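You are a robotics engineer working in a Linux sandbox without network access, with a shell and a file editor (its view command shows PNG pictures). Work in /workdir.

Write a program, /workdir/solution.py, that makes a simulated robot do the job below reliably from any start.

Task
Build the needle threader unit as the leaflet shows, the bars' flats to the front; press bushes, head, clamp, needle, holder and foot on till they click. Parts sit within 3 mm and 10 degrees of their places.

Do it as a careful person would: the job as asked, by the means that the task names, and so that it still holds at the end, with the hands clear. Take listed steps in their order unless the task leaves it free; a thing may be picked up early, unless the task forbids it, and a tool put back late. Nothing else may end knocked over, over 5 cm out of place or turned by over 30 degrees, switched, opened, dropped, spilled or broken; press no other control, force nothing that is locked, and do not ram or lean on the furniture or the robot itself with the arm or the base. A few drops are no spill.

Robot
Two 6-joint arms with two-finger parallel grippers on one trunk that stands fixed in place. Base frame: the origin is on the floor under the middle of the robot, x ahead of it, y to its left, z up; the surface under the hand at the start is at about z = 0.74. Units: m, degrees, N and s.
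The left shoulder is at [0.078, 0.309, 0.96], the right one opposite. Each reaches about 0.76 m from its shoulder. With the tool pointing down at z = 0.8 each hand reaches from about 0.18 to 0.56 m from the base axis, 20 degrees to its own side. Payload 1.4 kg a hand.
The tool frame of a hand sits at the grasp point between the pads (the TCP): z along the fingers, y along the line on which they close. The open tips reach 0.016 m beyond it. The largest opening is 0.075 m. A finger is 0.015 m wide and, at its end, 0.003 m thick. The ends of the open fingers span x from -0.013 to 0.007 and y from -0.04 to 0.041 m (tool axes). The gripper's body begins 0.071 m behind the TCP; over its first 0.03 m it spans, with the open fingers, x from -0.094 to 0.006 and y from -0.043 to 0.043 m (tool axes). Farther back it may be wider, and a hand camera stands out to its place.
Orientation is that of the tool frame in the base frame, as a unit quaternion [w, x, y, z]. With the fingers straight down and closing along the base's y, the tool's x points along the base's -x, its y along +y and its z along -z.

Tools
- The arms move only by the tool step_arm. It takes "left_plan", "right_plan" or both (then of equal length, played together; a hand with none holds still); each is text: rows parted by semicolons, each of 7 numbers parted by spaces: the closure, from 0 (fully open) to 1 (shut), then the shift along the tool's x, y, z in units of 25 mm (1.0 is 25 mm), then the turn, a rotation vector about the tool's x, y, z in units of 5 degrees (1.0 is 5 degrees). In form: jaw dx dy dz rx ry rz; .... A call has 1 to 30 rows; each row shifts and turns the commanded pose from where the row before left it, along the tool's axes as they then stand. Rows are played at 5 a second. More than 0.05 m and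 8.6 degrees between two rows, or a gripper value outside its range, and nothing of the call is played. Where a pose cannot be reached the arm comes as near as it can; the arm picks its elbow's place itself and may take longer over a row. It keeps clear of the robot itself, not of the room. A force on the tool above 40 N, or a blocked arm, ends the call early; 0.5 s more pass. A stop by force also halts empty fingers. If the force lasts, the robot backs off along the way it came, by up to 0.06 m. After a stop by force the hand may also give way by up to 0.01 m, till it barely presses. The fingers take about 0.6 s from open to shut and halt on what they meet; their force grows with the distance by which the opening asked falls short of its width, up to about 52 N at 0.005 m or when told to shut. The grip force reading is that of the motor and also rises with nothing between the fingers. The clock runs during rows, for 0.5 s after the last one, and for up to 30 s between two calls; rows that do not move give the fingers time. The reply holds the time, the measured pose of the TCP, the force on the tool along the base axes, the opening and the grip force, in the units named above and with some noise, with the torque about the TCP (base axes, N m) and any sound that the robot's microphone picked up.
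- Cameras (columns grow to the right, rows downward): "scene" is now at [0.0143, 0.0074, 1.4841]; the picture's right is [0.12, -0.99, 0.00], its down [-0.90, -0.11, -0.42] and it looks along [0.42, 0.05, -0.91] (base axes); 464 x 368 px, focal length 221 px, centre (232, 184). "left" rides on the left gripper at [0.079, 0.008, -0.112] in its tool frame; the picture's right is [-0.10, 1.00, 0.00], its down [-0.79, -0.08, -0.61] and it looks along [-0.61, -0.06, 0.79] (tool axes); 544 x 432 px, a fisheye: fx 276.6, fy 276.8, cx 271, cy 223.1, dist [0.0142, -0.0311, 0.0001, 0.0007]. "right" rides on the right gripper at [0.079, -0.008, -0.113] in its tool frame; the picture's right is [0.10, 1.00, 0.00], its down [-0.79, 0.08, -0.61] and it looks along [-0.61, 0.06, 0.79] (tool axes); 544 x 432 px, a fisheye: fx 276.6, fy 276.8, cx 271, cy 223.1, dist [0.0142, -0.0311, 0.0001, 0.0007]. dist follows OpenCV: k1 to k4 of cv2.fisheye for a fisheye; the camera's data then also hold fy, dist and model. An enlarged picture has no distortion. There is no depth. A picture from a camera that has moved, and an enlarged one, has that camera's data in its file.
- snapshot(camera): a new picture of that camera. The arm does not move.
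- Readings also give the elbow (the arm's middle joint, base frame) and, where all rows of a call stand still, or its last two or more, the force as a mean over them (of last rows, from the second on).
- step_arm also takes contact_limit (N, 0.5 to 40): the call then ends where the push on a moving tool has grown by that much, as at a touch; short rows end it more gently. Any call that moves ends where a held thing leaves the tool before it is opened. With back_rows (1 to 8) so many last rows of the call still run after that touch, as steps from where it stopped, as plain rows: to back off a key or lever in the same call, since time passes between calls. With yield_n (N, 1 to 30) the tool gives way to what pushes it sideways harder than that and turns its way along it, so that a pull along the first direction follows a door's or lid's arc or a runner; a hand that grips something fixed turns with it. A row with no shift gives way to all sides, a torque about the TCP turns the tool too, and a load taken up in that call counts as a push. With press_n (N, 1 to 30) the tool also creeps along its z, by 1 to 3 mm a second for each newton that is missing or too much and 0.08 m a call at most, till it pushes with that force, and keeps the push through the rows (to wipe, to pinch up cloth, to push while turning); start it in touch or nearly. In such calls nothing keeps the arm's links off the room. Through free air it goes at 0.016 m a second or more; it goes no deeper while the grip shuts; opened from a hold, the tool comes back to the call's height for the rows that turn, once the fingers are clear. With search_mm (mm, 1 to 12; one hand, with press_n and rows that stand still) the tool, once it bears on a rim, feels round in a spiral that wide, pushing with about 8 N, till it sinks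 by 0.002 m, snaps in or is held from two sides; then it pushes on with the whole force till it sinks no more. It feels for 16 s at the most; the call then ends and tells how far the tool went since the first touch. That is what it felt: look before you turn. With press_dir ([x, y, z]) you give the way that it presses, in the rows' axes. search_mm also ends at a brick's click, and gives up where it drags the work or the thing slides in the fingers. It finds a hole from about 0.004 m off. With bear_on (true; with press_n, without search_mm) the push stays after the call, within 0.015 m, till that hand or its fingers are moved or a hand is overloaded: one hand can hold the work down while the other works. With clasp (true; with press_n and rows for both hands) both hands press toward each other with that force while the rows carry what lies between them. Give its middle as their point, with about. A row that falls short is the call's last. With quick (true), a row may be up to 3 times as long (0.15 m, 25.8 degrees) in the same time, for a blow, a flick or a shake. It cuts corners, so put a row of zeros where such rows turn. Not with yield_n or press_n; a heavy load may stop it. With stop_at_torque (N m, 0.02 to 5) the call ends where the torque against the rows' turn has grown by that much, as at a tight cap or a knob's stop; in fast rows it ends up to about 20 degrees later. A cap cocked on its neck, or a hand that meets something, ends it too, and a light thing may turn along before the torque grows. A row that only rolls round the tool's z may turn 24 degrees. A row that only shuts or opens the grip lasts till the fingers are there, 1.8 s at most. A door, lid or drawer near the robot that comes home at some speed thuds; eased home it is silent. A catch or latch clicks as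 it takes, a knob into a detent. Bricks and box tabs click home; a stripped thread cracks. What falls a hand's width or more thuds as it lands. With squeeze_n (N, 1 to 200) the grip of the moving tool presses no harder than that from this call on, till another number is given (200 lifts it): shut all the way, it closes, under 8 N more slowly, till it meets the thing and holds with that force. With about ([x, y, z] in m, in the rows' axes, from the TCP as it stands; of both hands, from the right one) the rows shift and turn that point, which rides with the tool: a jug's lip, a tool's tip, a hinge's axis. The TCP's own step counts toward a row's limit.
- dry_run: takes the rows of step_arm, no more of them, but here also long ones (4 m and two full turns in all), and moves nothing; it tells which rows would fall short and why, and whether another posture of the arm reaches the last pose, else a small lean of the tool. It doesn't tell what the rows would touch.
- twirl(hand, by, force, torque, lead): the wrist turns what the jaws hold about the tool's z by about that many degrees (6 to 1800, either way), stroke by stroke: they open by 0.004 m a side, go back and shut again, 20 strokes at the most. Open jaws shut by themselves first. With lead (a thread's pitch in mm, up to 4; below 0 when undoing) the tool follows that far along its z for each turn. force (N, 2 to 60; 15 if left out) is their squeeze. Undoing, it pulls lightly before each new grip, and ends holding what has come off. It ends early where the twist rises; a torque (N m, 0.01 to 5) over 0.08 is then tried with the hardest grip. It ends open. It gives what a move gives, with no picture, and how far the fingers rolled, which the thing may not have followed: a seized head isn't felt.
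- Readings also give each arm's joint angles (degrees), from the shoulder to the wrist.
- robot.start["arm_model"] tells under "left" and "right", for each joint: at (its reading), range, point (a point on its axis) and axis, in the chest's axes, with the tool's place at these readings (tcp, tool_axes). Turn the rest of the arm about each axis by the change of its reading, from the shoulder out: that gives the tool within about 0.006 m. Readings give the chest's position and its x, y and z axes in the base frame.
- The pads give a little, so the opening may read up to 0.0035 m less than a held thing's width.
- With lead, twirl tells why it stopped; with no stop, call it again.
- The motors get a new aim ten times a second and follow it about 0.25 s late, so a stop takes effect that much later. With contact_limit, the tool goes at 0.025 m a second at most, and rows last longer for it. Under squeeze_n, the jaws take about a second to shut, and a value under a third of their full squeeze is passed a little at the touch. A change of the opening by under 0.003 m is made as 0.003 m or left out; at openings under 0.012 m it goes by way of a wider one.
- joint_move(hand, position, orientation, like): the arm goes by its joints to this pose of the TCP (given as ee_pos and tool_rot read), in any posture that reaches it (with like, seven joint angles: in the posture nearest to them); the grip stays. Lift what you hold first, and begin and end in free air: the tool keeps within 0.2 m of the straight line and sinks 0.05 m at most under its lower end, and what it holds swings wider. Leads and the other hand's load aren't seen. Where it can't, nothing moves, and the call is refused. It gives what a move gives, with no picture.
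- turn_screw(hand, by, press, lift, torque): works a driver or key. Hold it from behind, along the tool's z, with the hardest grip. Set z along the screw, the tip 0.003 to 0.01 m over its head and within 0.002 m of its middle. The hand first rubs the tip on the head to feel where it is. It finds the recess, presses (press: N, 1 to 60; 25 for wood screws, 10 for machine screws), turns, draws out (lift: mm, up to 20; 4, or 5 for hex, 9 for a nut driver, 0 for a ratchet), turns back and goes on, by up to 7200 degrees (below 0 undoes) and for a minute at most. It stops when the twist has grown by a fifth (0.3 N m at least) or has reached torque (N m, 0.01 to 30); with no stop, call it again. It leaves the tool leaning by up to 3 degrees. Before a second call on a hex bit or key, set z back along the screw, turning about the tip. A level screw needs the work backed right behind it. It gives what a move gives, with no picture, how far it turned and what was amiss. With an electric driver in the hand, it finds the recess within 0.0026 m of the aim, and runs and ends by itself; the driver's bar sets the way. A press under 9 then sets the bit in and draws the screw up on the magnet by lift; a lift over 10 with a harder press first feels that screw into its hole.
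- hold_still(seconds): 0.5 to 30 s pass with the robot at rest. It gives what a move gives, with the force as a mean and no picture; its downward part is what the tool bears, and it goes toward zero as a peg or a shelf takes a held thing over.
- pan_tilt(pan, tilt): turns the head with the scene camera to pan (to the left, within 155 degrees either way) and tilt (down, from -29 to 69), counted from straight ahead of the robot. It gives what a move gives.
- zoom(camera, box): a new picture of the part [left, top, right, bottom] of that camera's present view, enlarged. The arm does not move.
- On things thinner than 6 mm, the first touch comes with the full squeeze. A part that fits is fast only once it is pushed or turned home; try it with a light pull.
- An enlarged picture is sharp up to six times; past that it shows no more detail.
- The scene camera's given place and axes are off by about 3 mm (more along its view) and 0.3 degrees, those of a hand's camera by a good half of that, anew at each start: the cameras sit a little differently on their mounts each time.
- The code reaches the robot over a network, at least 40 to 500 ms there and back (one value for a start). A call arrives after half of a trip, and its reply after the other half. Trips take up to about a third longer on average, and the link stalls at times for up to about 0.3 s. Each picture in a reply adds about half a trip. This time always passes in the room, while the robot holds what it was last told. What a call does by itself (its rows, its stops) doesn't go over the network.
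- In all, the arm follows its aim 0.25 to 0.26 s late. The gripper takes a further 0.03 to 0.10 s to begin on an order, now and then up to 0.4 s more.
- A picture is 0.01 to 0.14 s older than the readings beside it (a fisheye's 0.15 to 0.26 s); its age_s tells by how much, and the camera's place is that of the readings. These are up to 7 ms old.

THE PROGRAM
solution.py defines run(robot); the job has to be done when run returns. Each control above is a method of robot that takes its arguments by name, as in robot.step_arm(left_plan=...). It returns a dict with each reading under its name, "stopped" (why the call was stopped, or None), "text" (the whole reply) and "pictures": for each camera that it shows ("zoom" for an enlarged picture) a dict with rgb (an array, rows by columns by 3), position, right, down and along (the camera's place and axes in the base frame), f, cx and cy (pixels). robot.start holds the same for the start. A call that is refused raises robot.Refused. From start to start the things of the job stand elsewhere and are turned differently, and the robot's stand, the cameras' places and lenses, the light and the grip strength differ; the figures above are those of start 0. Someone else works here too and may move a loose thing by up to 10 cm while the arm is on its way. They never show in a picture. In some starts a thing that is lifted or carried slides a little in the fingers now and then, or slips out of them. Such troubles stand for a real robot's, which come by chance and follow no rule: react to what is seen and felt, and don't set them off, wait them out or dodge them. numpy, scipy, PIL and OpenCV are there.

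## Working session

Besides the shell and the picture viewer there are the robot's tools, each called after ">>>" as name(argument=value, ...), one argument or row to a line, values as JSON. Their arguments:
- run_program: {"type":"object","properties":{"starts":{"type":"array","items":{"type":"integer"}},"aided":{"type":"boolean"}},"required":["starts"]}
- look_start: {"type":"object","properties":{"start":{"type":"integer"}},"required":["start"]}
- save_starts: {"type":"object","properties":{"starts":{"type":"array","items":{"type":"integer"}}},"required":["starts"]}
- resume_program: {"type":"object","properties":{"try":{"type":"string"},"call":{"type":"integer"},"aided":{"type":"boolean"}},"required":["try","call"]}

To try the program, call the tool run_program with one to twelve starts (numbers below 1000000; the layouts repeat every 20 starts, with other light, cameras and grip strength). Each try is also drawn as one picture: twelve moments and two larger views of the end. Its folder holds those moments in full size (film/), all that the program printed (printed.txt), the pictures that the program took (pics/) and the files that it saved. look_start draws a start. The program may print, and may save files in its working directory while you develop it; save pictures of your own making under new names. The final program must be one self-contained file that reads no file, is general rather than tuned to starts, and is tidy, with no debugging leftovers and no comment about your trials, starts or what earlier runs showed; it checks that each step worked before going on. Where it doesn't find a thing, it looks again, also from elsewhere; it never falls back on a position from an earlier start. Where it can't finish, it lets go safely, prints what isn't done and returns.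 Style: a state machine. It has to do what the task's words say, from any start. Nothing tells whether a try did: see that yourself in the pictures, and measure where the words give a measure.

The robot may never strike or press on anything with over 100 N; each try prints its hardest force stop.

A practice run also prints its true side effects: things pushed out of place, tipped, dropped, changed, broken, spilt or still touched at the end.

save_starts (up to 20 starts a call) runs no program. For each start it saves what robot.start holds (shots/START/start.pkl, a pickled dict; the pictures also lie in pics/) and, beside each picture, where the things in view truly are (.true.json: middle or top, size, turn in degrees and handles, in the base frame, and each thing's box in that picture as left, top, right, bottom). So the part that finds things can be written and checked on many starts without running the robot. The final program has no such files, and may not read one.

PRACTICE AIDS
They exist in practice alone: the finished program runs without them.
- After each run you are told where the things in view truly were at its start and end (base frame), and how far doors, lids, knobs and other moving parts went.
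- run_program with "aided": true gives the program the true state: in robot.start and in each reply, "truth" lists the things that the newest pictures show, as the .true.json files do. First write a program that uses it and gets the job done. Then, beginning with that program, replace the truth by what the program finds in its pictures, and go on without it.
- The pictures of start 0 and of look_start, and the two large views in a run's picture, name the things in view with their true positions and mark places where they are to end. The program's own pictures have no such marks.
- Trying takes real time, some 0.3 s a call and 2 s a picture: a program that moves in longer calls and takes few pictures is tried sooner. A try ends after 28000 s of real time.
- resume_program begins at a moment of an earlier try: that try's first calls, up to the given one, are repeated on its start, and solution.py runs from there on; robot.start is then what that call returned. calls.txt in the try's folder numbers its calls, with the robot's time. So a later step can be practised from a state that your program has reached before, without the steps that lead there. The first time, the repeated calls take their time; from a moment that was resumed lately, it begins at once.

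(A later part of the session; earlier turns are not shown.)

```bash
cd /workdir && cat src/s5*.py
```

```text
# ---------------------------------------------------------------- the hands

OPENING = 75.0
STIFFNESS = np.array([80, 80, 80, 10, 10, 10]) * 1000.0         # N mm per radian
LAG = np.array([[0.48, 1.45, 0.85, 1.15, 1.25, 0.8], [0.48, 1.85, 1.35, 1.2, 1.25, 0.9]]) * DEG    # how far a sliding joint trails its aim, each way
TUG = np.array([[0.7, 1.8, 1.55, 1.75, 1.5, 1.15], [0.7, 2.3, 1.7, 1.8, 1.5, 1.1]]) * DEG        # the tug of one row that just breaks it loose
SCATTER = np.array([0.08, 0.13, 0.13, 0.14, 0.1, 0.08]) * DEG     # how much the step that follows a tug varies
BACKLASH = np.array([0.1, 0, 0, 0, 0.06, 0.03]) * DEG
FLEX = 0.04                                                      # the share of a motor's pull that shows in its reading alone
FINGER_SECTIONS = ((15.5, -3.6, 6.2, 0, 3), (4.4, -15, 6.3, 0, 4.9), (-11.7, -32, 6.3, 0.4, 7.7), (-52, -75, 7, 2.7, 23.8), (-68, -88, 7, 2.7, 24))


def drag(q):
    """How the joints' friction compares with the usual: the shoulder's grows with its load."""
    return 1 + np.eye(6)[1] * 0.75 * (np.sin(q[1]) - 0.45)


def finger_shape(sign):
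    rings = [[(x, sign * y, z) for x, y in ((back, inner), (front, inner), (front, outer), (back, outer))]
             for z, back, front, inner, outer in FINGER_SECTIONS]
    return Shape(Solid(rings[:3]), Solid(rings[2:]))


def palm_shape(side):
    """The gripper's body, the wrist and the camera on its stalk."""
    return Shape(box(-96, 8, -46, 46, -105, -69), box(-83, 0, -39, 39, -215, -105),
                 box(62, 96, 7 * side - 16, 7 * side + 16, -134, -100), beam(-10, 7 * side, -170, 79, 7 * side, -122, 20, 20))


class ArmErrors:
    """A Kalman filter for how the hand's true pose differs from the one that the motors report.

    Its state: joint offsets, joint sag, a twist of the tool, a shift of the base, and a
    remainder that fades as the hand moves on.
    """

    REMAINDER = spread(1.2, 0.3)

    def __init__(self, side):
        self.side, self.state, self.last = side, np.zeros(30), None
        self.cov = block_diag(np.eye(6) * (1.5 * DEG) ** 2, np.eye(6) * (0.7 * DEG) ** 2, spread(6, 3), spread(4, 0.3), self.REMAINDER)

    def fade(self, T):
        step = np.full(6, np.inf) if self.last is None else step_between(self.last, T)
        return np.exp(-np.linalg.norm(step[:3]) / 400 - np.linalg.norm(step[3:]) / 1.5)

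    def true_pose(self, q):
        offsets, sag, twist, base, remainder = self.state.reshape(5, 6)
        bent = forward(self.side, q + offsets + sag * jacobian(self.side, q)[2] / 400)
        return stepped(stepped(np.eye(4), base) @ bent, twist + remainder * self.fade(forward(self.side, q)))

    def joints_for(self, T):
        """The readings at which the hand truly has this pose, or None beyond its reach."""
        read = T
        for _ in range(3):
            q = joints(self.side, read)
            if q is None:
                return None
            read = read @ inverse(self.true_pose(q)) @ T
        return joints(self.side, read)

    def doubt(self):
        """Allows for a knock: the board may have slid, or the arm have shifted in its play."""
        self.cov[18:, 18:] += block_diag(spread([8, 8, 0.5], [0.05, 0.05, 1]), spread(3, 0.7))

    def predict(self, q):
        """Carries the filter to these readings; gives the covariance of the hand's pose."""
        T, J = forward(self.side, q), jacobian(self.side, q)
        fade, self.last = self.fade(T), T
        scale = np.r_[np.ones(24), np.full(6, fade)]
        self.state, self.cov = self.state * scale, self.cov * np.outer(scale, scale)
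        back = block_diag(T[:3, :3].T, T[:3, :3].T)
        play = back @ J * (0.6 * BACKLASH + 0.025 * DEG)
        self.cov[24:, 24:] += (1 - fade ** 2) * self.REMAINDER + spread(0.15, 0.05) + play @ play.T
        base = np.block([[np.eye(3), np.cross(np.eye(3), T[:3, 3]).T], [np.zeros((3, 3)), np.eye(3)]])
        self.rates = np.c_[back @ J, back @ J * J[2] / 400, np.eye(6), back @ base, np.eye(6)]
        return self.rates @ self.cov @ self.rates.T

    def correct(self, q, seen, cov):
        """Takes in the pose and covariance that a fit made of the predicted ones."""
        before = self.rates @ self.cov @ self.rates.T
        gain = self.cov @ self.rates.T @ np.linalg.inv(before)
        for _ in range(3):
            self.state = self.state + gain @ step_between(self.true_pose(q), seen)
        self.cov = self.cov - gain @ (before - cov) @ gain.T


class Interrupted(Exception):
    """A call to the robot ended before its last row."""


class Hand:
    """One arm, steered in joint angles, with its gripper and camera."""

    def __init__(self, robot, name):
        self.robot, self.name, self.side = robot, name, 1 if name == 'left' else -1
        self.errors = ArmErrors(self.side)
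        self.tool = Body(name, np.eye(4), None, palm_shape(self.side))
        self.fingers = [Body('finger', np.eye(4), self.tool, finger_shape(sign)) for sign in (1, -1)]
        self.screens = self.fingers + [Body('palm', np.eye(4), self.tool, Shape(box(-100, 12, -52, 52, -105, -66)))]
        self.rest = joints(self.side, pose((250, 520 * self.side, 1000), tool_axes(45 * self.side, 10)))
        self.lag, self.tug = LAG.copy(), TUG.copy()
        self.closure, self.aim = 0.0, None
        self.clicks = 0     # push fits heard going home, less those heard coming out
        self.take(robot.start)
        self.mount = inverse(forward(self.side, self.q)) @ camera_pose(robot.start['pictures'][name])
        self.camera = Body('camera', self.mount, self.tool)
        self.lens = View(robot.start['pictures'][name], self.camera)

    # readings

    def take(self, reply):
        """Takes in a reply; the joint angles are coarse, so the tool's position refines them."""
        self.posture = reply[self.name + '_joint angles']
        mirror = np.array([1, 0, 0, 0, 1, 1]) * (self.side > 0)
        angles = (np.delete(self.posture, 2) * (1 - 2 * mirror) + 180 * mirror * np.eye(6)[4]) * DEG
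        J, miss = jacobian(self.side, angles)[:3], np.array(reply[self.name + '_ee_pos']) * 1000 - forward(self.side, angles)[:3, 3]
        self.locate(angles + J.T @ np.linalg.solve(J @ J.T + np.eye(3) * 150 ** 2, miss))
        self.gap = reply[self.name + '_finger_gap'] * 1000
        sounds = ''.join(re.findall('heard:.*', reply.get('text', '')))
        self.clicks += len(re.findall('click|snap', sounds)) - sounds.count('pop')
        self.force = np.array(reply.get(self.name + '_mean force', reply[self.name + '_force']))
        self.fingers[0].local, self.fingers[1].local = pose((0, self.gap / 2, 0)), pose((0, -self.gap / 2, 0))

    def locate(self, reading):
        """Takes in the angles that the motors report; with no aim known, the aim is taken to be there."""
        self.aim = reading if self.aim is None else self.aim
        pull = self.aim - reading
        self.q = reading - FLEX * pull - BACKLASH * np.clip(pull / (0.35 * LAG[0]), -1, 1)
        self.tool.local = self.errors.true_pose(self.q)
        self.misread = inverse(self.tool.local) @ forward(self.side, reading)

    def margin(self, T):
        """How far, in degrees, the joints stay from their stops when the hand has this pose."""
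        return joint_margin(joints(self.side, T @ self.misread))

    def view(self, box=None):
        """A new picture, whole or enlarged."""
        if box is None:
            picture = self.robot.snapshot(camera=self.name)['pictures'][self.name]
        else:
            picture = self.robot.zoom(camera=self.name, box=box)['pictures']['zoom']
        self.locate(joints(self.side, camera_pose(picture) @ inverse(self.mount)))
        return View(picture, self.camera)

    def calibrate(self):
        """Finds how the camera sits on its mount from the outlines of the fingers."""
        self.camera.cov = spread([1.5, 1.5, 3], 0.17)
        for gap in (45, 14):
            self.open_to(gap)
            self.wait(0.5)
            fit = Fit([self.view([172, 160, 372, 360])], self.fingers, self.fingers, [self.camera])
            fit.solve()
            self.camera.cov = fit.cov + spread(0.1, 0.01)

    # calls

    def play(self, aims, **options):
        """Sends one row for each of the joint aims."""
        rows = []
        for aim in aims:
            aim = np.clip(aim, JOINT_RANGE[:, 0] + DEG, JOINT_RANGE[:, 1] - DEG)
            step = step_between(forward(self.side, self.aim), forward(self.side, aim))
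            count = int(max(np.linalg.norm(step[:3]) / 40, np.linalg.norm(step[3:]) / (6.5 * DEG))) + 1
            poses = [forward(self.side, q) for q in np.linspace(self.aim, aim, count + 1)]
            rows += [step_between(*pair) / np.repeat([25, 5 * DEG], 3) for pair in zip(poses, poses[1:])]
            self.aim = aim
        astray = False
        for first in range(0, len(rows), 30):
            plan = '; '.join(' '.join(f'{value:.5f}' for value in (self.closure, *row)) for row in rows[first:first + 30])
            reply = self.robot.step_arm(**{self.name + '_plan': plan}, **options)
            self.aim = None if reply['stopped'] else self.aim
            self.take(reply)
            if reply['stopped']:
                self.wait(0.5)
                self.jump(self.q)
                raise Interrupted(reply['stopped'])
            astray |= 'out of reach' in reply['text']
        if astray:
            self.jump(self.q)

    def wait(self, seconds):
        self.take(self.robot.hold_still(seconds=seconds))

    def jump(self, q):
        """Goes to these joint angles by the robot's own path, which also settles where its aim is."""
        T = forward(self.side, q)
        x, y, z, w = Rotation.from_matrix(T[:3, :3]).as_quat()
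        reply = self.robot.joint_move(hand=self.name, position=list(T[:3, 3] / 1000), orientation=[w, x, y, z], like=list(self.posture))
        self.aim = q
        self.take(reply)

    def open_to(self, gap):
        self.closure = float(np.clip(1 - gap / OPENING, 0, 1))
        self.play([self.aim] * 3)

    def grip(self, force):
        self.closure = 1.0
        self.play([self.aim] * 7, squeeze_n=force)

    # motions

    def lead(self, change, q):
        """How far ahead the joints must aim to make this change."""
        return np.where(change > 0, *self.lag) * drag(q) * np.clip(change / (0.3 * DEG), -1, 1)

    def leg(self, start, end, pace):
        """Aims that ease the joints from start to end, at about pace mm a row."""
        step = step_between(forward(self.side, start), forward(self.side, end))
        count = int(max(np.linalg.norm(step[:3]), 250 * np.abs(end - start).max()) / pace) + 2
        shares = np.linspace(0, 1, count + 1)
        lead = self.lead(end - start, end)
        return [start + 0.8 * self.lead(end - start, start)] + [start + lead + (end - start) * (s + s * s * (3 - 2 * s)) / 2 for s in shares[1:]] + [end + lead]

    def learn(self, change, end):
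        """Corrects the lags by how far short of its end a free motion stopped."""
        for row, sign in enumerate((1, -1)):
            self.lag[row] = np.clip(self.lag[row] + 0.45 * sign * (end - self.q) * (sign * change > 0.4 * DEG), 0.4 * LAG[row], 1.8 * LAG[row])

    def travel(self, path, pace=20):
        """Follows the path and comes to rest at its end."""
        starts = [self.q] + path[:-1]
        aims = [aim for start, end in zip(starts, path) for aim in self.leg(start, end, pace)]
        self.play(aims + [aims[-1], path[-1] + 0.3 * (aims[-1] - path[-1])])
        self.learn(path[-1] - starts[-1], path[-1])

    def slide(self, goal, pace=5, free=True):
        """Goes to the goal in a straight line."""
        start = self.tool.local
        step = step_between(start, goal)
        count = int(max(np.linalg.norm(step[:3]), 200 * np.linalg.norm(step[3:])) / pace) + 2
        path = [self.errors.joints_for(stepped(start, step * share)) for share in np.linspace(0, 1, count + 1)]
        if any(q is None for q in path):
            raise Interrupted('out of reach')
        leads = self.lead(np.diff(path, axis=0) * count, path[-1])
        aims = [path[0] + 0.8 * leads[0], *(path[1:] + leads)]
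        self.play(aims + [aims[-1], aims[-1], path[-1] + 0.3 * leads[-1]])
        if free:
            self.learn(path[-1] - path[0], path[-1])

    def miss(self, goal, point):
        """What the hand lacks of the goal at a point (tool axes), and how each joint moves it there."""
        T, J = self.tool.local, jacobian(self.side, self.q)
        J[:3] += np.cross(J[3:].T, T[:3, :3] @ point).T
        return np.r_[carry(goal, point) - carry(T, point), T[:3, :3] @ step_between(T, goal)[3:]], J

    def jerk(self, change):
        """The offsets of the aims, for one row, that shift the joints by this little."""
        return np.sign(change) * np.where(change > 0, *self.tug) * drag(self.q) + change / 0.85

    def nudge(self, change):
        """Shifts the joints a little by a short tug, and learns from the outcome how hard to tug."""
        base, balance = self.q, np.subtract(*(self.lag - LAG)) / 2
        self.play([base + balance + self.jerk(change)] + [base + balance + change] * 2)
        if np.abs(self.q - base - change).max() > 2.5 * DEG:
            return self.jump(self.q)
        short = (change - self.q + base) * np.sign(change)
        more = np.where(short > 0.75 * np.abs(change), 0.3 * DEG + 0.5 * short, 0.6 * short)
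        self.tug = np.clip(self.tug + np.array([change > 0, change < 0]) * more, 0.5 * TUG, 2.6 * TUG)

    def settle(self, goal, point, slack, twist=2.5):
        """Nudges a point of the hand to where the goal has it; gives how far it was off, counted in slacks.

        The columns of slack span the error that may stay; twist is the turn about the vertical that may stay, in degrees.
        """
        scale = block_diag(np.linalg.inv(slack), np.diag(1 / (np.array([1.4, 1.4, twist]) * DEG)))
        first = np.linalg.norm(scale @ self.miss(goal, point)[0])
        for attempt in range(14):
            wanted, rates = (scale @ term for term in self.miss(goal, point))
            choices = []
            for subset in range(1, 64):
                used = rates * (subset >> np.arange(6) & 1)
                change = np.linalg.lstsq(used, wanted, rcond=None)[0]
                noise = np.linalg.norm(used, axis=0) * (SCATTER + 0.1 * np.abs(change))
                choices.append((np.sum((used @ change - wanted) ** 2) + 0.5 * noise @ noise, change * (np.abs(change) > 0.05 * DEG)))
            left, change = min(choices, key=lambda choice: choice[0])
            if wanted @ wanted < max(1 + attempt / 10, left + 0.2) or not change.any():
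                break
            self.nudge(change * min(0.9, 1.5 * DEG / np.abs(change).max()))
        return first

    def wiggle(self, radius):
        """Stirs the fingertips round a small square with the wrist, while the aims' push goes on."""
        base = self.aim
        steps = [self.jerk(np.eye(6)[joint] * sign * radius / lever) for sign in (1, -1, 0.3) for joint, lever in ((3, 240), (4, 180))]
        self.play([aim for step in steps for aim in (base + step, base)] + [base])

    def pushing(self, point, force):
        """The offsets of the joints' aims that make a point of the hand push straight down."""
        return -force * self.miss(self.tool.local, point)[1][2] / STIFFNESS
```

```bash
cd /workdir && cat src/s6*.py
```

```text
# ---------------------------------------------------------------- the bench: where things are, and finding them

def resting_poses(part):
    """The poses in which the part can lie on a level surface at height zero."""
    hulls = [ConvexHull(solid.points) for solid in part.shape.solids if solid.planes is not None or isinstance(solid, Wire)]
    centre = np.average([h.points.mean(0) for h in hulls], axis=0, weights=[h.volume for h in hulls])
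    points = part.shape.points - centre
    poses = []
    for down in ConvexHull(points).equations[:, :3]:
        axes = levelling(-down)
        rocked = unit(np.c_[circle(0, 0, 0.12, 16), -np.ones(16)]) @ axes
        stable = (points @ rocked.T).max(0).min() > (points @ down).max() - 0.005
        if stable and all(abs(down[2] + T[2, 2]) > 0.2 if part.yaws is None else -down @ T[2, :3] < 0.9 for T in poses):
            poses.append(pose(-axes @ centre * [1, 1, 0] - UP * (part.shape.points @ axes[2]).min(), axes))
    return poses


def settled(part, T):
    """The pose in which the part comes to rest when it is let go at T, touching a level surface."""
    up = min((rest[2, :3] for rest in resting_poses(part)), key=lambda up: abs(tilt(T) - np.arccos(up[2].clip(-1, 1)) / DEG) if part.yaws is None else -up @ T[2, :3])
    if part.yaws is None:
        up = np.r_[unit(T[2, :2]) * np.linalg.norm(up[:2]), up[2]]
    rest = pose(T[:3, 3], levelling(T[:3, :3] @ up) @ T[:3, :3])
    return raised(rest, carry(T, part.shape.points)[:, 2].min() - carry(rest, part.shape.points)[:, 2].min())


def levelling(direction):
    """The least turn that makes this direction point up."""
    axis = np.cross(direction, UP)
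    return turn((unit(axis) if np.linalg.norm(axis) > 1e-6 else np.eye(3)[1]) * np.arccos(np.clip(direction[2], -1, 1)))


def upright(T):
    """The pose with its lean taken out."""
    return pose(T[:3, 3], levelling(T[:3, 2]) @ T[:3, :3])


def tilt(T):
    """The angle, in degrees, between the pose's z and the vertical."""
    return np.arccos(np.clip(T[2, 2], -1, 1)) / DEG


class Bench:
    """The board with its stands, the frame and the parts."""

    def __init__(self, robot):
        self.robot = robot
        shapes = make_shapes()
        self.board = Body('board', np.eye(4), None, shapes['mat'], weight=0.3)
        self.stands, self.frame, self.room = (Body(name, np.eye(4), self.board, shapes[name]) for name in ('stands', 'frame', 'room'))
        self.plate = Body('plate', np.eye(4), None, Shape(box(-120, 163, -420, 420, 835, 869)))
        self.parts = make_parts()
        for part in self.parts:
            part.shape = shapes['bush' if 'bush' in part.name else part.name.replace(' ', '_')]
            if part.home:
                part.put(self.board, pose(part.home))
        self.named = {body.name: body for body in self.parts + [self.frame]}
        self.frame.seat = np.eye(4)
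        self.rods = [self.named[name] for name in ('presser bar', 'needle bar', 'shaft')]

    def things(self, but=None):
        return [self.board, self.stands, self.frame] + [part for part in self.parts if part.known and part is not but]

    def obstacles(self, but=None):
        return self.things(but)[1:] + [self.room, self.plate]

    def seat_place(self, part, height=0.0):
        """Where the part's origin is when it is so high over its seat, as its carrier now stands."""
        carrier = self.named[part.onto]
        return carry(carrier.world() @ inverse(carrier.seat), part.seat[:3, 3] + height * UP)

    def push_fit_under(self, part):
        """The fitted push fit that the work on this part is likeliest to pull out."""
        return min((other for other in self.parts if other.press and other.done), key=lambda other: np.linalg.norm((other.seat - part.seat)[:2, 3]))

    def off_board(self, places):
        """How far outside the board's outline the places are; below zero on it."""
        x, y, _ = carry(inverse(self.board.local), places).T
        return np.maximum(np.abs(x + 25) - 150, np.abs(y) - 310)

    # the head's camera

    def view(self, camera=None, box=None):
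        if box is None:
            picture = self.robot.snapshot(camera='scene')['pictures']['scene']
        else:
            picture = self.robot.zoom(camera='scene', box=box)['pictures']['zoom']
        return View(picture, camera or Body('head', camera_pose(picture)))

    def face(self, place):
        self.robot.pan_tilt(pan=np.arctan2(place[1], place[0]) / DEG, tilt=min(np.arctan2(730, np.hypot(*place[:2])) / DEG, 68))

    def close_up(self, whole, place, width):
        return self.view(whole.camera, whole.box_round(place, width, 0.79))

    def guess_board(self, view):
        """A rough pose of the board from the green patch that is most like it."""
        red, green, blue = cv2.GaussianBlur(view.image, (0, 0), 1).transpose(2, 0, 1)
        guesses = []
        for limit in np.linspace(-0.04, 0.1, 8):
            count, labels, stats, _ = cv2.connectedComponentsWithStats(((green - red > limit * (green + red)) & (green > 1.1 * blue)).astype(np.uint8))
            for k in np.flatnonzero(stats[1:, cv2.CC_STAT_AREA] > 1500) + 1:
                points = view.on_level(np.argwhere(labels == k)[:, ::-1] + 0.5, BOARD_HEIGHT)[:, :2].astype(np.float32)
                yaw = ((cv2.minAreaRect(points)[2] + 45) % 90 - 45) * DEG
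                (near, right), (far, left) = np.percentile(points @ about(2, yaw)[:2, :2], [0.2, 99.8], axis=0)
                misfit = abs(left - right - 606) + max(far - near - 290, 0.3 * (290 - far + near))
                guesses.append((misfit, pose(about(2, yaw) @ [far - 118, (left + right) / 2, BOARD_HEIGHT], about(2, yaw))))
        return min(guesses, key=lambda guess: guess[0], default=(np.inf, None))

    def find_board(self):
        for pan, tilt in ((0, 60), (25, 58), (-25, 58), (0, 45)):
            self.robot.pan_tilt(pan=pan, tilt=tilt)
            whole = self.view()
            misfit, guess = self.guess_board(whole)
            if misfit < 80:
                self.board.local, self.board.cov = guess, spread([12, 12, 2], [0.2, 0.2, 2])
                fit = Fit([self.close_up(whole, guess[:3, 3], 170)], self.things(), self.things() + [self.plate], [self.board])
                fit.search([8, 4, 2])
                fit.refine([2, 1.5, 1, 1])
                if fit.support([self.stands, self.frame])[0] > 0.2:
                    self.board.local = upright(self.board.local)
                    return True
        return False

    # loose parts

    def scale(self, view):
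        """Pixels to the mm on the bench, in the middle of the picture."""
        return view.focal[0] / np.linalg.norm(view.on_level(view.size / 2, BOARD_HEIGHT) - view.world()[:3, 3])

    def contrast(self, view):
        """A map, from 0 to 1, of how much each pixel stands out from its surroundings."""
        if 'contrast' not in view.maps:
            smooth = cv2.GaussianBlur(view.rgb, (0, 0), 0.8)
            change = np.log(smooth + 15.0) - np.log(cv2.medianBlur(smooth, min(2 * int(23 * self.scale(view)) + 1, 255)) + 15.0)
            light = change.mean(2)
            view.maps['contrast'] = np.clip(np.maximum(np.abs(light) / 0.3, np.linalg.norm(change - light[..., None], axis=2) / 0.16) - 0.5, 0, 1)
        return view.maps['contrast']

    def strangers(self, view, others):
        """Pixels at which something lies that the model does not explain, the most marked first."""
        scale, known = self.scale(view), view.cover(others + self.things()[1:] + [self.plate], 4)
        for solid in self.board.shape.solids[0], self.room.shape.solids[1]:
            for ring in solid.points.reshape(2, -1, 3):
                cv2.polylines(known, [view.project(carry(self.board.local, ring)).astype(np.int32)], True, 1, 3)
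        marked = cv2.GaussianBlur(self.contrast(view) * (1 - known), (0, 0), 4 * scale)
        rows, columns = np.nonzero((marked > 0.1) & (marked == cv2.dilate(marked, np.ones((int(14 * scale) | 1,) * 2))))
        return np.c_[columns, rows][np.argsort(-marked[rows, columns])] + 0.5

    def match(self, part, view, place, radius, others):
        """Lays the part, within radius of the place, in the resting pose that fits the picture best; gives how well."""
        around = others + [body for body in self.things(part) if body is self.board or body.shape.reaches(body.world(), place, 110)]
        part.parent, part.cov = None, spread(1.5, 6)
        grid = np.mgrid[-1:1:17j, -1:1:17j, 0:1].reshape(3, -1).T * radius
        width = max(round(np.ptp(view.project(place + grid[:2]), axis=0).max()), 2)
        trials = []
        for rest, floor in product(resting_poses(part), (0.2, TABLE)):
            middle, level = carry(rest, sum(part.shape.bounds) / 2), self.board.local[2, 3] + floor
            spot = view.on_level(view.project(place), level + middle[2])
            possible = self.off_board(spot + grid) > 4 if floor == TABLE else self.off_board(spot + grid) < 4
            for yaw in range(0, 1 if part.yaws is None and abs(rest[2, 2]) > 0.99 else 360, 15) if possible.any() else ():
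                part.local = pose(spot, about(2, yaw * DEG)) @ pose(-middle) @ rest
                found = view.samples([part], [part] + around)
                if len(found['owner']) > 8:
                    pixels, normals, _ = view.linearise(found['points'], found['along'], [], [])
                    shifts = view.project(spot + grid[possible]) - view.project(spot)
                    u, v = np.clip(pixels + shifts[:, None], 0, view.size - 1).astype(int).transpose(2, 0, 1)
                    scores = view.closeness(width)[View.bins(normals), v, u] @ found['weight'] / (found['weight'].sum() + 10)
                    trials.append((scores.max(), pose(grid[possible][scores.argmax()]) @ part.local))
        results = [(0, part.local)]
        for _, part.local in sorted(trials, key=lambda trial: -trial[0])[:6]:
            part.cov = lying_spread(part.local, radius / 8, 6)
            fit = Fit([view], [part], [part] + around, [part])
            fit.refine([width, width / 2 + 0.5, 1.5, 1])
            fit.resample()
            share, count = fit.support([part])
            filled = np.average(self.contrast(view), weights=view.cover([part]) + 1e-9)
            results.append((share * count / (count + 15) * min(filled / 0.4, 1), part.local))
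        quality, part.local = max(results, key=lambda result: result[0])
        return quality

    def patches(self):
        """Places round which enlarged pictures cover the board and the table near it."""
        return carry(self.board.local, [(x, y, 0) for x in (-110, 100) for y in (-235, 0, 235)])

    def overview(self, others):
        """Pictures of all patches from the head."""
        self.face(self.board.local[:3, 3])
        whole = self.view()
        whole.camera.cov = spread(6, 0.4)
        views = [self.close_up(whole, place, 110) for place in self.patches()]
        fit = Fit(views, self.things(), self.things() + others + [self.plate], [whole.camera])
        fit.search([10, 6, 3])
        fit.refine([2, 1.5, 1, 1])
        return views

    def scan(self, part, views, others):
        """The poses at which the pictures may show the loose part, the likeliest first."""
        finds = []
        for view in views:
            pixels = [pixel for pixel in self.strangers(view, others) if view.contains(pixel, 12) and ('bush' not in part.name or bronze(view, pixel))]
            places = [view.on_level(pixel, BOARD_HEIGHT + 4) for pixel in pixels]
            for place in [place for place in places if self.off_board(place) < 110 and carry(inverse(self.board.local), place)[0] < 190][:10]:
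                finds.append((self.match(part, view, place, 9, others) + 0.08 * (tilt(part.local) < 10), part.local))
        places = [place for quality, place in sorted(finds, key=lambda find: -find[0]) if quality > 0.25]
        return [place for k, place in enumerate(places) if all(np.linalg.norm(place[:3, 3] - better[:3, 3]) > 22 for better in places[:k])]


def lying_spread(T, shift, degrees):
    """The covariance, in its own axes, of a pose that is only free to slide and swivel on a level surface."""
    back = block_diag(T[:3, :3].T, T[:3, :3].T)
    return back @ spread([shift, shift, 0.3], [1.5, 1.5, degrees]) @ back.T


def bronze(view, pixel):
    red, green, blue = cv2.getRectSubPix(view.image, (15, 15), tuple(pixel)).transpose(2, 0, 1)
    return np.mean((red > 1.12 * green) & (green > 1.45 * blue)) > 0.25
```

```bash
cd /workdir && cat src/s7*.py
```

```text
# ---------------------------------------------------------------- planning grips and routes

LANDING_LEANS = range(-32, 46, 4)
LYING = 12      # the cost of leaving a part lying

def grip_pose(part, yaw, lean):
    """The tool's pose, in the part's axes, for a grip from that direction."""
    axes = tool_axes(yaw, lean)
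    place = part.grip - axes @ [5.4 - 4.2 * max(0, 1 - lean / 30), 0, 15.5]
    place[2] = part.grip[2] - min(axes[2] @ [x, 0, 15.5] for x in (-3.6, 6.2))
    return pose(place, axes)


class Space:
    """The room that the things on the bench leave to a hand; where it is tight, less is spared and more grips are tried."""

    def __init__(self, bodies, tight=False):
        self.bodies, self.tight = bodies, tight
        self.frames = [inverse(body.world()) for body in self.bodies]
        self.yaws = range(-180, 180, 4 if tight else 15)

    def clear(self, place, radius):
        return all(body.shape.distance(carry(back, [place]), radius) >= radius for body, back in zip(self.bodies, self.frames) if body.name != 'room')

    def room(self, hand, T, opening, limit, held=None):
        """The least room round the hand at pose T; the palm is given some more than the fingers."""
        pieces = [(finger.shape, T @ pose((0, sign * opening / 2, 0)), 0) for finger, sign in zip(hand.fingers, (1, -1))]
        pieces += [(hand.tool.shape, T, -2 if self.tight else 9)] + ([(held.shape, T @ held.local, 0)] if held else [])
        return min(self.arm_room(hand, T, limit), *(body.shape.gap(shape, back @ place, limit + extra) - extra
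                                                    for shape, place, extra in pieces for body, back in zip(self.bodies, self.frames)))

    def arm_room(self, hand, T, limit):
        """The least room round the forearm and the wrist."""
        q, radius = joints(hand.side, T @ hand.misread), 40 if self.tight else 48
        if q is None:
            return limit
        elbow, wrist, centre = joint_frames(hand.side, q)[0][2:5]
        points = np.r_[np.linspace(elbow, wrist, 9), np.linspace(wrist, centre, 3)[1:]]
        return min(body.shape.distance(carry(back, points), limit + radius) for body, back in zip(self.bodies, self.frames)) - radius

    def hidden(self, eye, place):
        """The share of the surroundings of a place that is hidden from the eye."""
        points = place + np.c_[circle(0, 0, 8, 8), np.ones(8)]
        return np.any([body.shape.hides(carry(back, points), carry(back, eye)) for body, back in zip(self.bodies, self.frames)], axis=0).mean()

    def route(self, hand, goal, opening, held=None):
        """Joint angles to pass on a free way to the goal, or None."""
        ends = hand.tool.local, goal
        last = hand.errors.joints_for(goal)
        if last is None:
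            return None
        rooms = [min(self.room(hand, T, opening, 25, held) - 1.5, 16) for T in ends]
        ample, widening = (13, [0.05, 0.05, 0]) if self.tight else (22, [0.2, 0.2, 0.04])

        def free(path):
            for start, end in zip([hand.q] + path, path):
                for q in np.linspace(start, end, int(np.abs(end - start).max() / (1.5 * DEG)) + 2)[1:]:
                    T = hand.errors.true_pose(q)
                    need = min(ample, *(room + np.linalg.norm((T[:3, 3] - E[:3, 3]) * widening) for room, E in zip(rooms, ends)))
                    if self.room(hand, T, opening, need + 1, held) < need:
                        return False
            return True

        def over(T, height, inward):
            place = T[:3, 3] + unit(np.r_[60 - T[0, 3], 300 * hand.side - T[1, 3], 0]) * inward
            for lean in (0, 12, 24, 36, -12, -24):
                via = pose((*place[:2], max(height, place[2])), turn(np.cross(unit(T[:3, 3] - [60, 300 * hand.side, 0]), UP) * lean * DEG) @ T[:3, :3])
                if hand.margin(via) > 3:
                    return [hand.errors.joints_for(via)]
            return []

        if free([last]):
            return [last]
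        for height in np.arange(min(T[2, 3] for T in ends) + 35, 1150, 35):
            for inward in (0, 60, -40):
                first, second = (over(T, height, inward) if inward or height > T[2, 3] + 10 else [] for T in ends)
                for path in (first, second, first + second):
                    if path and free(path + [last]):
                        return path + [last]
        return None


class Station:
    """A grip on a part at one end of its journey, with what speaks against it."""

    def __init__(self, hand, part, place, grip, rise, fitting=False):
        self.hand, self.part, self.place, self.grip, self.rise, self.fitting = hand, part, place, grip, rise, fitting
        self.tool, self.gate, self.cost, self.checked = place @ grip, rise - 12, np.inf, False
        self.width = self.opening = self.way_out = self.stand_off = None
        if hand.margin(self.tool) < 0:
            return
        q, high = (hand.errors.joints_for(T) for T in (self.tool, raised(self.tool, rise)))
        margin = min(joint_margin(q), joint_margin(high))
        if margin > 3:
            strain = -(part.press + 3) * jacobian(hand.side, q)[2] / STIFFNESS * bool(fitting and part.press)
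            stretch = np.exp((45 * DEG - min(q[2], high[2])) / (12 * DEG))
            if joint_margin(q + strain) > 2:
                self.cost = (4 * np.exp(-(margin - 3) / 7) + (10 if fitting else 2) * stretch + ((q[4] - np.pi / 2) / DEG / 50) ** 2 + (q[5] / DEG / 80) ** 2
                             + np.sum((strain[3:] / (12 * DEG)) ** 2) + np.linalg.norm(self.tool[:2, 3] - [60, 300 * hand.side]) / 400
                             + sum(1.5 for T in part.failures if np.abs(step_between(T, self.tool) / np.repeat([15, 7 * DEG], 3)).max() < 1))

    def fits(self, gap):
        """Whether fingers that have closed to this gap may hold the part."""
        return (self.part.width - 3.5 if tilt(self.place) < 15 else self.part.width / 2) < gap < self.width + 1.5

    def backed(self, T, distance=None):
        return pose(self.way_out * (distance or self.stand_off)) @ T

    def slack(self):
        """The error with which the fingers may close: along them, across them and upward."""
        across = self.tool[:3, 1]
        return np.column_stack([1.2 * np.cross(across, UP), 0.7 * across, UP * (2 if self.part.lift > 20 else 0.6)])

    def find_way_out(self, space):
        """Chooses the fingers' opening and the shortest straight way that takes them clear of the part; gives its cost."""
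        hand, whole = self.hand, Space(space.bodies + [Body('part', self.place, None, self.part.shape)], space.tight)
        ways = [way for angle in (0, 25, -25, 50) for way in [self.tool[:3, :3] @ about(1, -angle * DEG) @ -UP] if way[2] > 0.15]
        for play in (14, 10, 7):
            self.opening = max(self.width + play, 13)
            if space.room(hand, self.tool, self.opening + 2, 1) < 0.6:
                continue
            for self.stand_off in (35, 50, 65, 80):
                for self.way_out in ways:
                    end = self.backed(self.tool)
                    if hand.margin(end) > 3 and whole.room(hand, end, self.opening, 13) > 12 and all(
                            space.room(hand, self.backed(self.tool, d), self.opening + 2 + min(d / 10, 3), 4) > min(0.6 + d / 15, 3)
                            for d in np.arange(4, self.stand_off, 6)):
                        return (14 - play) / 3 + self.stand_off / 60
        return np.inf

    def check(self, space):
        """Adds what the neighbours have against it: the fingers' play and the camera's view."""
        self.checked, hand = True, self.hand
        self.width = self.part.width if abs(self.grip[2, 1]) < 0.5 else np.ptp(self.part.shape.points @ self.grip[:3, 1])
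        heights = np.r_[np.arange(0, self.rise, 6), self.rise]
        if any(space.room(hand, raised(self.tool, h), self.width, 2) < 0.6 + min(h / 10, 1) for h in heights):
            self.cost = np.inf
        else:
            self.cost += self.find_way_out(space) + 4 * sum(space.hidden(carry(T, hand.mount[:3, 3]), carry(T @ inverse(self.grip), self.part.grip))
                                                            for T in (raised(self.tool, self.rise), self.tool))


def cheapest(pairs, space):
    """Yields the possible pairs of stations, given as (extra cost, pick, place), the best first."""
    while pairs := [pair for pair in pairs if pair[1].cost + pair[2].cost < np.inf]:
        best = _, pick, place = min(pairs, key=lambda pair: pair[0] + pair[1].cost + pair[2].cost)
        if pick.checked and place.checked:
            pairs.remove(best)
            yield pick, place
        else:
            (place if pick.checked else pick).check(space)


def plan_transfer(bench, hands, part, space, start):
    """The best pair of stations for taking the upright part from start to its seat, or None."""
    seat, pairs = bench.frame.world() @ part.seat, []
    for hand in hands:
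        for lean in (0, 4, 8, 12, 16, 20, 25, 30, 35, 40, 45, 50):
            picks = [Station(hand, part, start, grip_pose(part, yaw, lean), part.lift) for yaw in part.yaws or space.yaws]
            places = [Station(hand, part, seat, grip_pose(part, yaw, lean), part.gate + 12, True) for yaw in part.yaws or range(-180, 180, 15)]
            combined = zip(picks, places) if part.yaws else ((a, b) for a in picks if a.cost < np.inf for b in places)
            pairs += [(((lean - 25) / 18) ** 2, a, b) for a, b in combined]
    return next(cheapest(pairs, space), None)


def loose_grips(part, start, space):
    """Grips on a part in any resting pose, in its axes, each with how far it is off the middle; the fingers close along the floor."""
    if tilt(start) < 15:
        return [(0, grip_pose(part, yaw, lean)) for yaw in part.yaws or space.yaws for lean in (0, 10, 20, 30, 40, 50)]
    heading, floor = np.arctan2(start[1, 2], start[0, 2]) / DEG, carry(start, part.shape.points)[:, 2].min()
    grips = []
    for yaw in range(-180, 180, 15) if tilt(start) > 165 else heading + np.arange(0, 360, 90):
        for lean, ahead, above in product(range(-32, 46, 7), *([(0, 3, 6), (2, 5)] if space.tight else [(0,), (2,)])):
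            axes = tool_axes(yaw, lean)
            middle = part.grip + 2.4 * UP if abs(start[:3, 2] @ axes[:, 1]) < 0.5 else sum(part.shape.bounds) / 2
            tool = pose(carry(start, middle) - axes @ [1.3, 0, 11] + np.cross(axes[:, 1], UP) * ahead, axes)
            lowest = carry(tool, [(-3.6, 0, 15.5), (6.2, 0, 15.5)])[:, 2].min()
            grips.append((ahead + above, inverse(start) @ raised(tool, max(floor + above - lowest, 0))))
    return grips


def landing_cost(grip, lean):
    """What speaks against letting go of a part with the hand leaning so: it should come to stand, or else to lie."""
    angle = tilt(tool_axes(0, lean) @ grip[:3, :3].T)
    return angle / 5 if angle < 16 else LYING + abs(angle - 78) / 8 if 45 < angle < 120 else np.inf


def relay_picks(bench, hands, part, space, start, limit=np.inf):
    """Yields the stations for picking up a part that is to be set down again, the most promising first."""
    picks = []
    for off, grip in loose_grips(part, start, space):
        cost = min(landing_cost(grip, lean) for lean in LANDING_LEANS)
        picks += [(cost + off / 2, pick, pick) for hand in hands if cost < limit for pick in [Station(hand, part, start, grip, part.lift)]]
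    return (pick for pick, _ in cheapest(picks, space))


def plan_relay(bench, hands, part, space, start):
    """The best pair of stations for setting the part down on the board, more upright or handier than it is, or None."""
    radius = 15 + np.ptp(part.shape.points[:, :2], axis=0).max() / 2
    spots = [spot for spot in carry(bench.board.local, np.mgrid[-155:101:25, -275:276:25, 0:1].reshape(3, -1).T + 0.2 * UP) if space.clear(spot + 6 * UP, radius)]
    for pick in islice(relay_picks(bench, hands, part, space, start), 6):
        hand, grip, pairs = pick.hand, pick.grip, []
        handy = np.array([330, 150 * hand.side, BOARD_HEIGHT])
        for spot in sorted(spots, key=lambda spot: np.linalg.norm(spot - handy))[:60:4]:
            bearing = np.arctan2(spot[1] - 300 * hand.side, spot[0] - 60) / DEG
            for yaw in bearing + np.array([0, -50, 50, -95, 95]):
                for lean in sorted(LANDING_LEANS, key=lambda lean: landing_cost(grip, lean))[:4]:
                    place = pose(spot, tool_axes(yaw, lean) @ grip[:3, :3].T)
                    place = raised(place, spot[2] - carry(place, part.shape.points)[:, 2].min())
                    pairs.append((landing_cost(grip, lean) + np.linalg.norm(spot - handy) / 100, pick, Station(hand, part, place, grip, 20)))
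        tried = []
        for _, place in cheapest(pairs, space):
            rest = settled(part, place.place)
            if all(np.abs(rest - other)[:3, 3].max() > 30 or rest[:3, 2] @ other[:3, 2] < 0.9 for other in tried):
                if plan_transfer(bench, hands, part, space, rest) if tilt(rest) < 15 else any(relay_picks(bench, hands, part, space, rest, LYING)):
                    return pick, place
                tried.append(rest)
            if len(tried) > 4:
                break
    return None


def plan_move(bench, hands, part):
    """The stations for the part's next move: to its seat if that can be, and with room to spare if that can be."""
    start = part.world()
    for loose in bench.rods:
        loose.local = loose.seat if loose.done else loose.local
    for space in Space(bench.obstacles(part)), Space(bench.obstacles(part), tight=True):
        stations = tilt(start) < 15 and plan_transfer(bench, hands, part, space, start) or plan_relay(bench, hands, part, space, start)
        if stations:
            return stations
    return None
```

```bash
cd /workdir && sed -n 1,230p src/s8*.py
```

```text
# ---------------------------------------------------------------- the job

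HOVER = 4.5     # how far over its gate a part is lined up
TRIES = 30      # plans and searches for one part
MISSES = 5      # attempts at a seat with one grip
TROUBLES = 25   # interrupted states in all


class Job:
    """The state machine. Each state is a method that gives the next one."""

    def __init__(self, robot):
        self.robot, self.bench = robot, Bench(robot)
        self.hands = [Hand(robot, 'left'), Hand(robot, 'right')]
        self.hand = self.part = self.pick = self.place = self.grip = self.hold = None
        self.tries = self.misses = self.releases = self.troubles = self.width = 0
        self.vacant, self.silent = [], []

    def run(self, state=None):
        state = state or self.survey
        while state:
            try:
                state = state()
            except (Interrupted, self.robot.Refused) as trouble:
                print(f'{state.__name__} was cut short: {trouble}')
                self.troubles += 1
                state = self.report if self.troubles > 2 * TROUBLES else state if state in (self.survey, self.finish) else self.recover

    def spent(self):
        """Counts a try, and tells whether it is time to give up."""
        self.tries += 1
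        return self.tries > TRIES or self.troubles > TROUBLES

    # seeing

    def held(self, hand):
        return next((part for part in self.bench.parts if part.parent is hand.tool), None)

    def holding(self):
        """Whether the fingers' gap still suits the part; on the needle they may read as shut."""
        return self.hand.gap > self.width / 2 - 0.4

    def observe(self, hand, box, free, but):
        """Fits the hand's pose, and those of the free parts, to a new picture; gives None where the bench does not bear the fit out."""
        view = hand.view(box)
        hand.tool.cov = hand.errors.predict(hand.q)
        bodies = [body for body in self.bench.things(but) if view.takes_in(body)] or [self.bench.board]
        rods = [body for body in self.bench.rods if body.done and body in bodies]
        for body in rods:
            body.local, body.cov = body.seat, spread([0.2, 0.2, 0.05], [0.35, 0.35, 2])
        fit = Fit([view], bodies, bodies + hand.screens + [self.bench.plate], [hand.tool, *free])
        fit.solve(rods)
        support, count = fit.support([body for body in bodies if body is not self.part and body.weight > 0.2])
        if support < 0.28 and count > 150:
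            for body, prior in zip(fit.free, fit.priors):
                body.local = prior
            return None
        hand.errors.correct(hand.q, hand.tool.local, fit.cov[:6, :6])
        for k, part in enumerate(free, 1):
            part.cov = fit.cov[6 * k:6 * k + 6, 6 * k:6 * k + 6]
        return fit

    def look(self, hand, places=None, size=130, free=(), but=None):
        """Corrects the poses by a picture: a whole one, or one enlarged round some places."""
        frame = self.bench.frame
        for attempt in range(3):
            if fit := self.observe(hand, None if places is None else hand.lens.box_round(places, size * (1 + attempt / 3)), free, but):
                return fit
            hand.errors.doubt()
            frame.cov = spread([6, 6, 0.05], [0.05, 0.05, 3])
            self.observe(hand, None, [frame] if attempt else [], but)
        raise Interrupted('the pictures do not show the bench where it should be')

    def see_part(self):
        """Looks at the part that is to be picked up; tells whether it is there."""
        part, loose = self.part, self.part.parent is None
        if loose:
            part.cov = part.cov + lying_spread(part.local, 0.5, 2)
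        fit = self.look(self.hand, carry(part.world(), part.grip), 160, [part] if loose else [])
        if loose and tilt(part.local) < 15:
            part.local = upright(part.local)
        return fit.support([part])[0] > 1.5 * part.proof if loose else self.shows(fit)

    def shows(self, fit):
        """Whether the picture bears out that the part is on its stand or its seat; a spring is left for the fingers to feel."""
        return self.part.faint or fit.support([self.part])[0] > self.part.proof

    def landmark(self):
        """A place beside the held part's goal that is rich in edges."""
        return carry(self.bench.frame.world(), (0, 5, 96)) if self.place.fitting else self.spot()

    def see_held(self, whole=False):
        """Looks at the held part and its goal, and notices if it has slid in the fingers; gives how well it shows."""
        hand, part = self.hand, self.part
        part.local, part.cov = self.hold
        fit = self.look(hand, None if whole else [part.world()[:3, 3] + 8 * UP, self.landmark()], 130 if self.place.fitting else 200, [part])
        steady, other = part.local, Fit(fit.views, [part], fit.obstacles, [part])
        part.local, part.cov = self.hold[0], self.hold[1] + sliding_spread(steady)
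        sliding = Fit(fit.views, [part], fit.obstacles, [part])
        sliding.solve()
        slid, step = part.local, step_between(steady, part.local)
        gained = sliding.support([part], step)
        part.local = steady
        lost = other.support([part], step)
        if gained[0] > lost[0] + 0.1 + 3 / (min(gained[1], lost[1]) + 1):
            part.local, self.hold = slid, (slid, sliding.cov + spread(0.3, 0.6))
            return sliding.support([part])[0]
        return other.support([part])[0]

    def feel_rim(self):
        """A part that bears on the gate's rim tells what the camera judges worst: how far away it is."""
        sight = self.part.local[:3, 3] - self.hand.camera.local[:3, 3]
        too_high = np.clip(self.depth() - self.place.gate, 0, 3)
        self.part.local = pose(sight * too_high / -(self.hand.tool.local[2, :3] @ sight)) @ self.part.local
        if too_high > 0:
            self.hold = self.part.local, spread(0.25, 0.6)

    def viewpoints(self, hand):
        x, y, _ = self.bench.board.local[:3, 3]
        return [pose((min(x - 70, 380), y + across * hand.side, BOARD_HEIGHT + height), tool_axes(yaw * hand.side, 15))
                for across, height, yaw in ((110, 240, -20), (170, 200, 10))]

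    def sweep(self):
        """Yields sets of pictures of the bench, each with what screens them: from the head first, then from the hands."""
        yield self.bench.overview([]), []
        for hand in self.hands:
            for goal in self.viewpoints(hand):
                self.go(hand, goal)
                whole = self.look(hand).views[0]
                yield [hand.view(whole.box_round(place, 220)) for place in self.bench.patches() if whole.contains(whole.project(place))], hand.screens
            self.park(hand)

    def unvisited(self, T):
        return all(np.linalg.norm(T[:3, 3] - place) > 10 for place in self.vacant)

    # moving

    def go(self, hand, goal, opening=None):
        """Moves the hand round the things to the goal; the fingers take a new opening at the end that has more room for that."""
        held = self.held(hand)
        spaces = [Space(self.bench.obstacles(held), tight) for tight in (False, True)]
        if opening:
            here, there = (min(spaces[1].room(hand, T, gap, 8) for gap in np.linspace(hand.gap, opening, 5)) for T in (hand.tool.local, goal))
            if here >= there:
                opening = hand.open_to(opening)
        path = next(filter(None, (space.route(hand, goal, hand.gap, held) for space in spaces)), None)
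        if path is None:
            raise Interrupted('there is no free way')
        hand.travel(path)
        if opening:
            hand.open_to(opening)

    def park(self, hand):
        if np.abs(hand.q - hand.rest).max() > 10 * DEG:
            self.go(hand, hand.errors.true_pose(hand.rest))

    def spot(self, height=0.0):
        """Where the part's origin is when it is so high over its goal."""
        return self.bench.seat_place(self.part, height) if self.place.fitting else self.place.place[:3, 3] + height * UP

    def target(self, height):
        """The tool's pose that holds the part so high over its goal."""
        return pose(self.spot(height), (self.place.tool @ inverse(self.grip))[:3, :3]) @ inverse(self.part.local)

    def depth(self):
        """How far the part is over its goal."""
        return self.part.world()[2, 3] - self.spot()[2]

    def stations_below(self):
        """Those of the two stations at or over which the part is."""
        return [station for station in (self.pick, self.place) if np.linalg.norm((self.part.world() - station.place)[:2, 3]) < 12]

    def coax(self, height):
        """Lowers the part by the shoulder alone, and stirs it where it bears on a rim; tells whether it got below that height."""
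        hand, base = self.hand, self.hand.q
        rate = -hand.miss(hand.tool.local, self.part.local[:3, 3])[1][2, 1]
        turns = hand.lead(np.ones(6), base)[1] + np.array([-0.5, *(self.depth() - height + np.array([0, 2.5, 5]))]) / rate
        for first, last in zip(turns, turns[1:]):
            if self.depth() > height:
                hand.play([base + np.eye(6)[1] * angle for angle in np.linspace(first, last, 4)])
        for radius in (0.5, 1.2, 2):
            if self.depth() > height:
                hand.wiggle(radius)
        return self.depth() <= height

    # states: finding the next part

    def survey(self):
        """Finds the board, and tunes each hand to it."""
        for hand in self.hands:
            hand.jump(hand.rest)
        if self.troubles > TROUBLES or not self.bench.find_board():
            return self.report
        for hand in self.hands:
            hand.calibrate()
            for goal in self.viewpoints(hand):
                self.go(hand, goal)
                self.look(hand)
            self.park(hand)
        return self.choose

    def choose(self):
        self.part = next((part for part in self.bench.parts if not part.done), None)
        self.tries, self.releases, self.vacant, self.hand = 0, 0, [], None
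        if self.part is None:
            return self.finish
        self.part.weight = 1
        for hand in self.hands:
            hand.clicks = 0
        return self.plan if self.part.known else self.search

    def search(self):
        """Takes the part to be on its stand, unless that was seen empty; else looks the bench over for it."""
        part, board = self.part, self.bench.board
        if self.spent():
            return self.finish
        if part.home and self.unvisited(board.local @ pose(part.home)):
            part.put(board, pose(part.home))
            return self.plan
        twins = [other for other in self.bench.parts if other.shape is part.shape and not other.done]
        for twin in twins:
            twin.parent, twin.known = None, False
        for hand in self.hands:
            self.park(hand)
        for views, screens in self.sweep():
            for twin, place in zip(twins, filter(self.unvisited, self.bench.scan(part, views, screens))):
                twin.put(None, place)
            if part.known:
```

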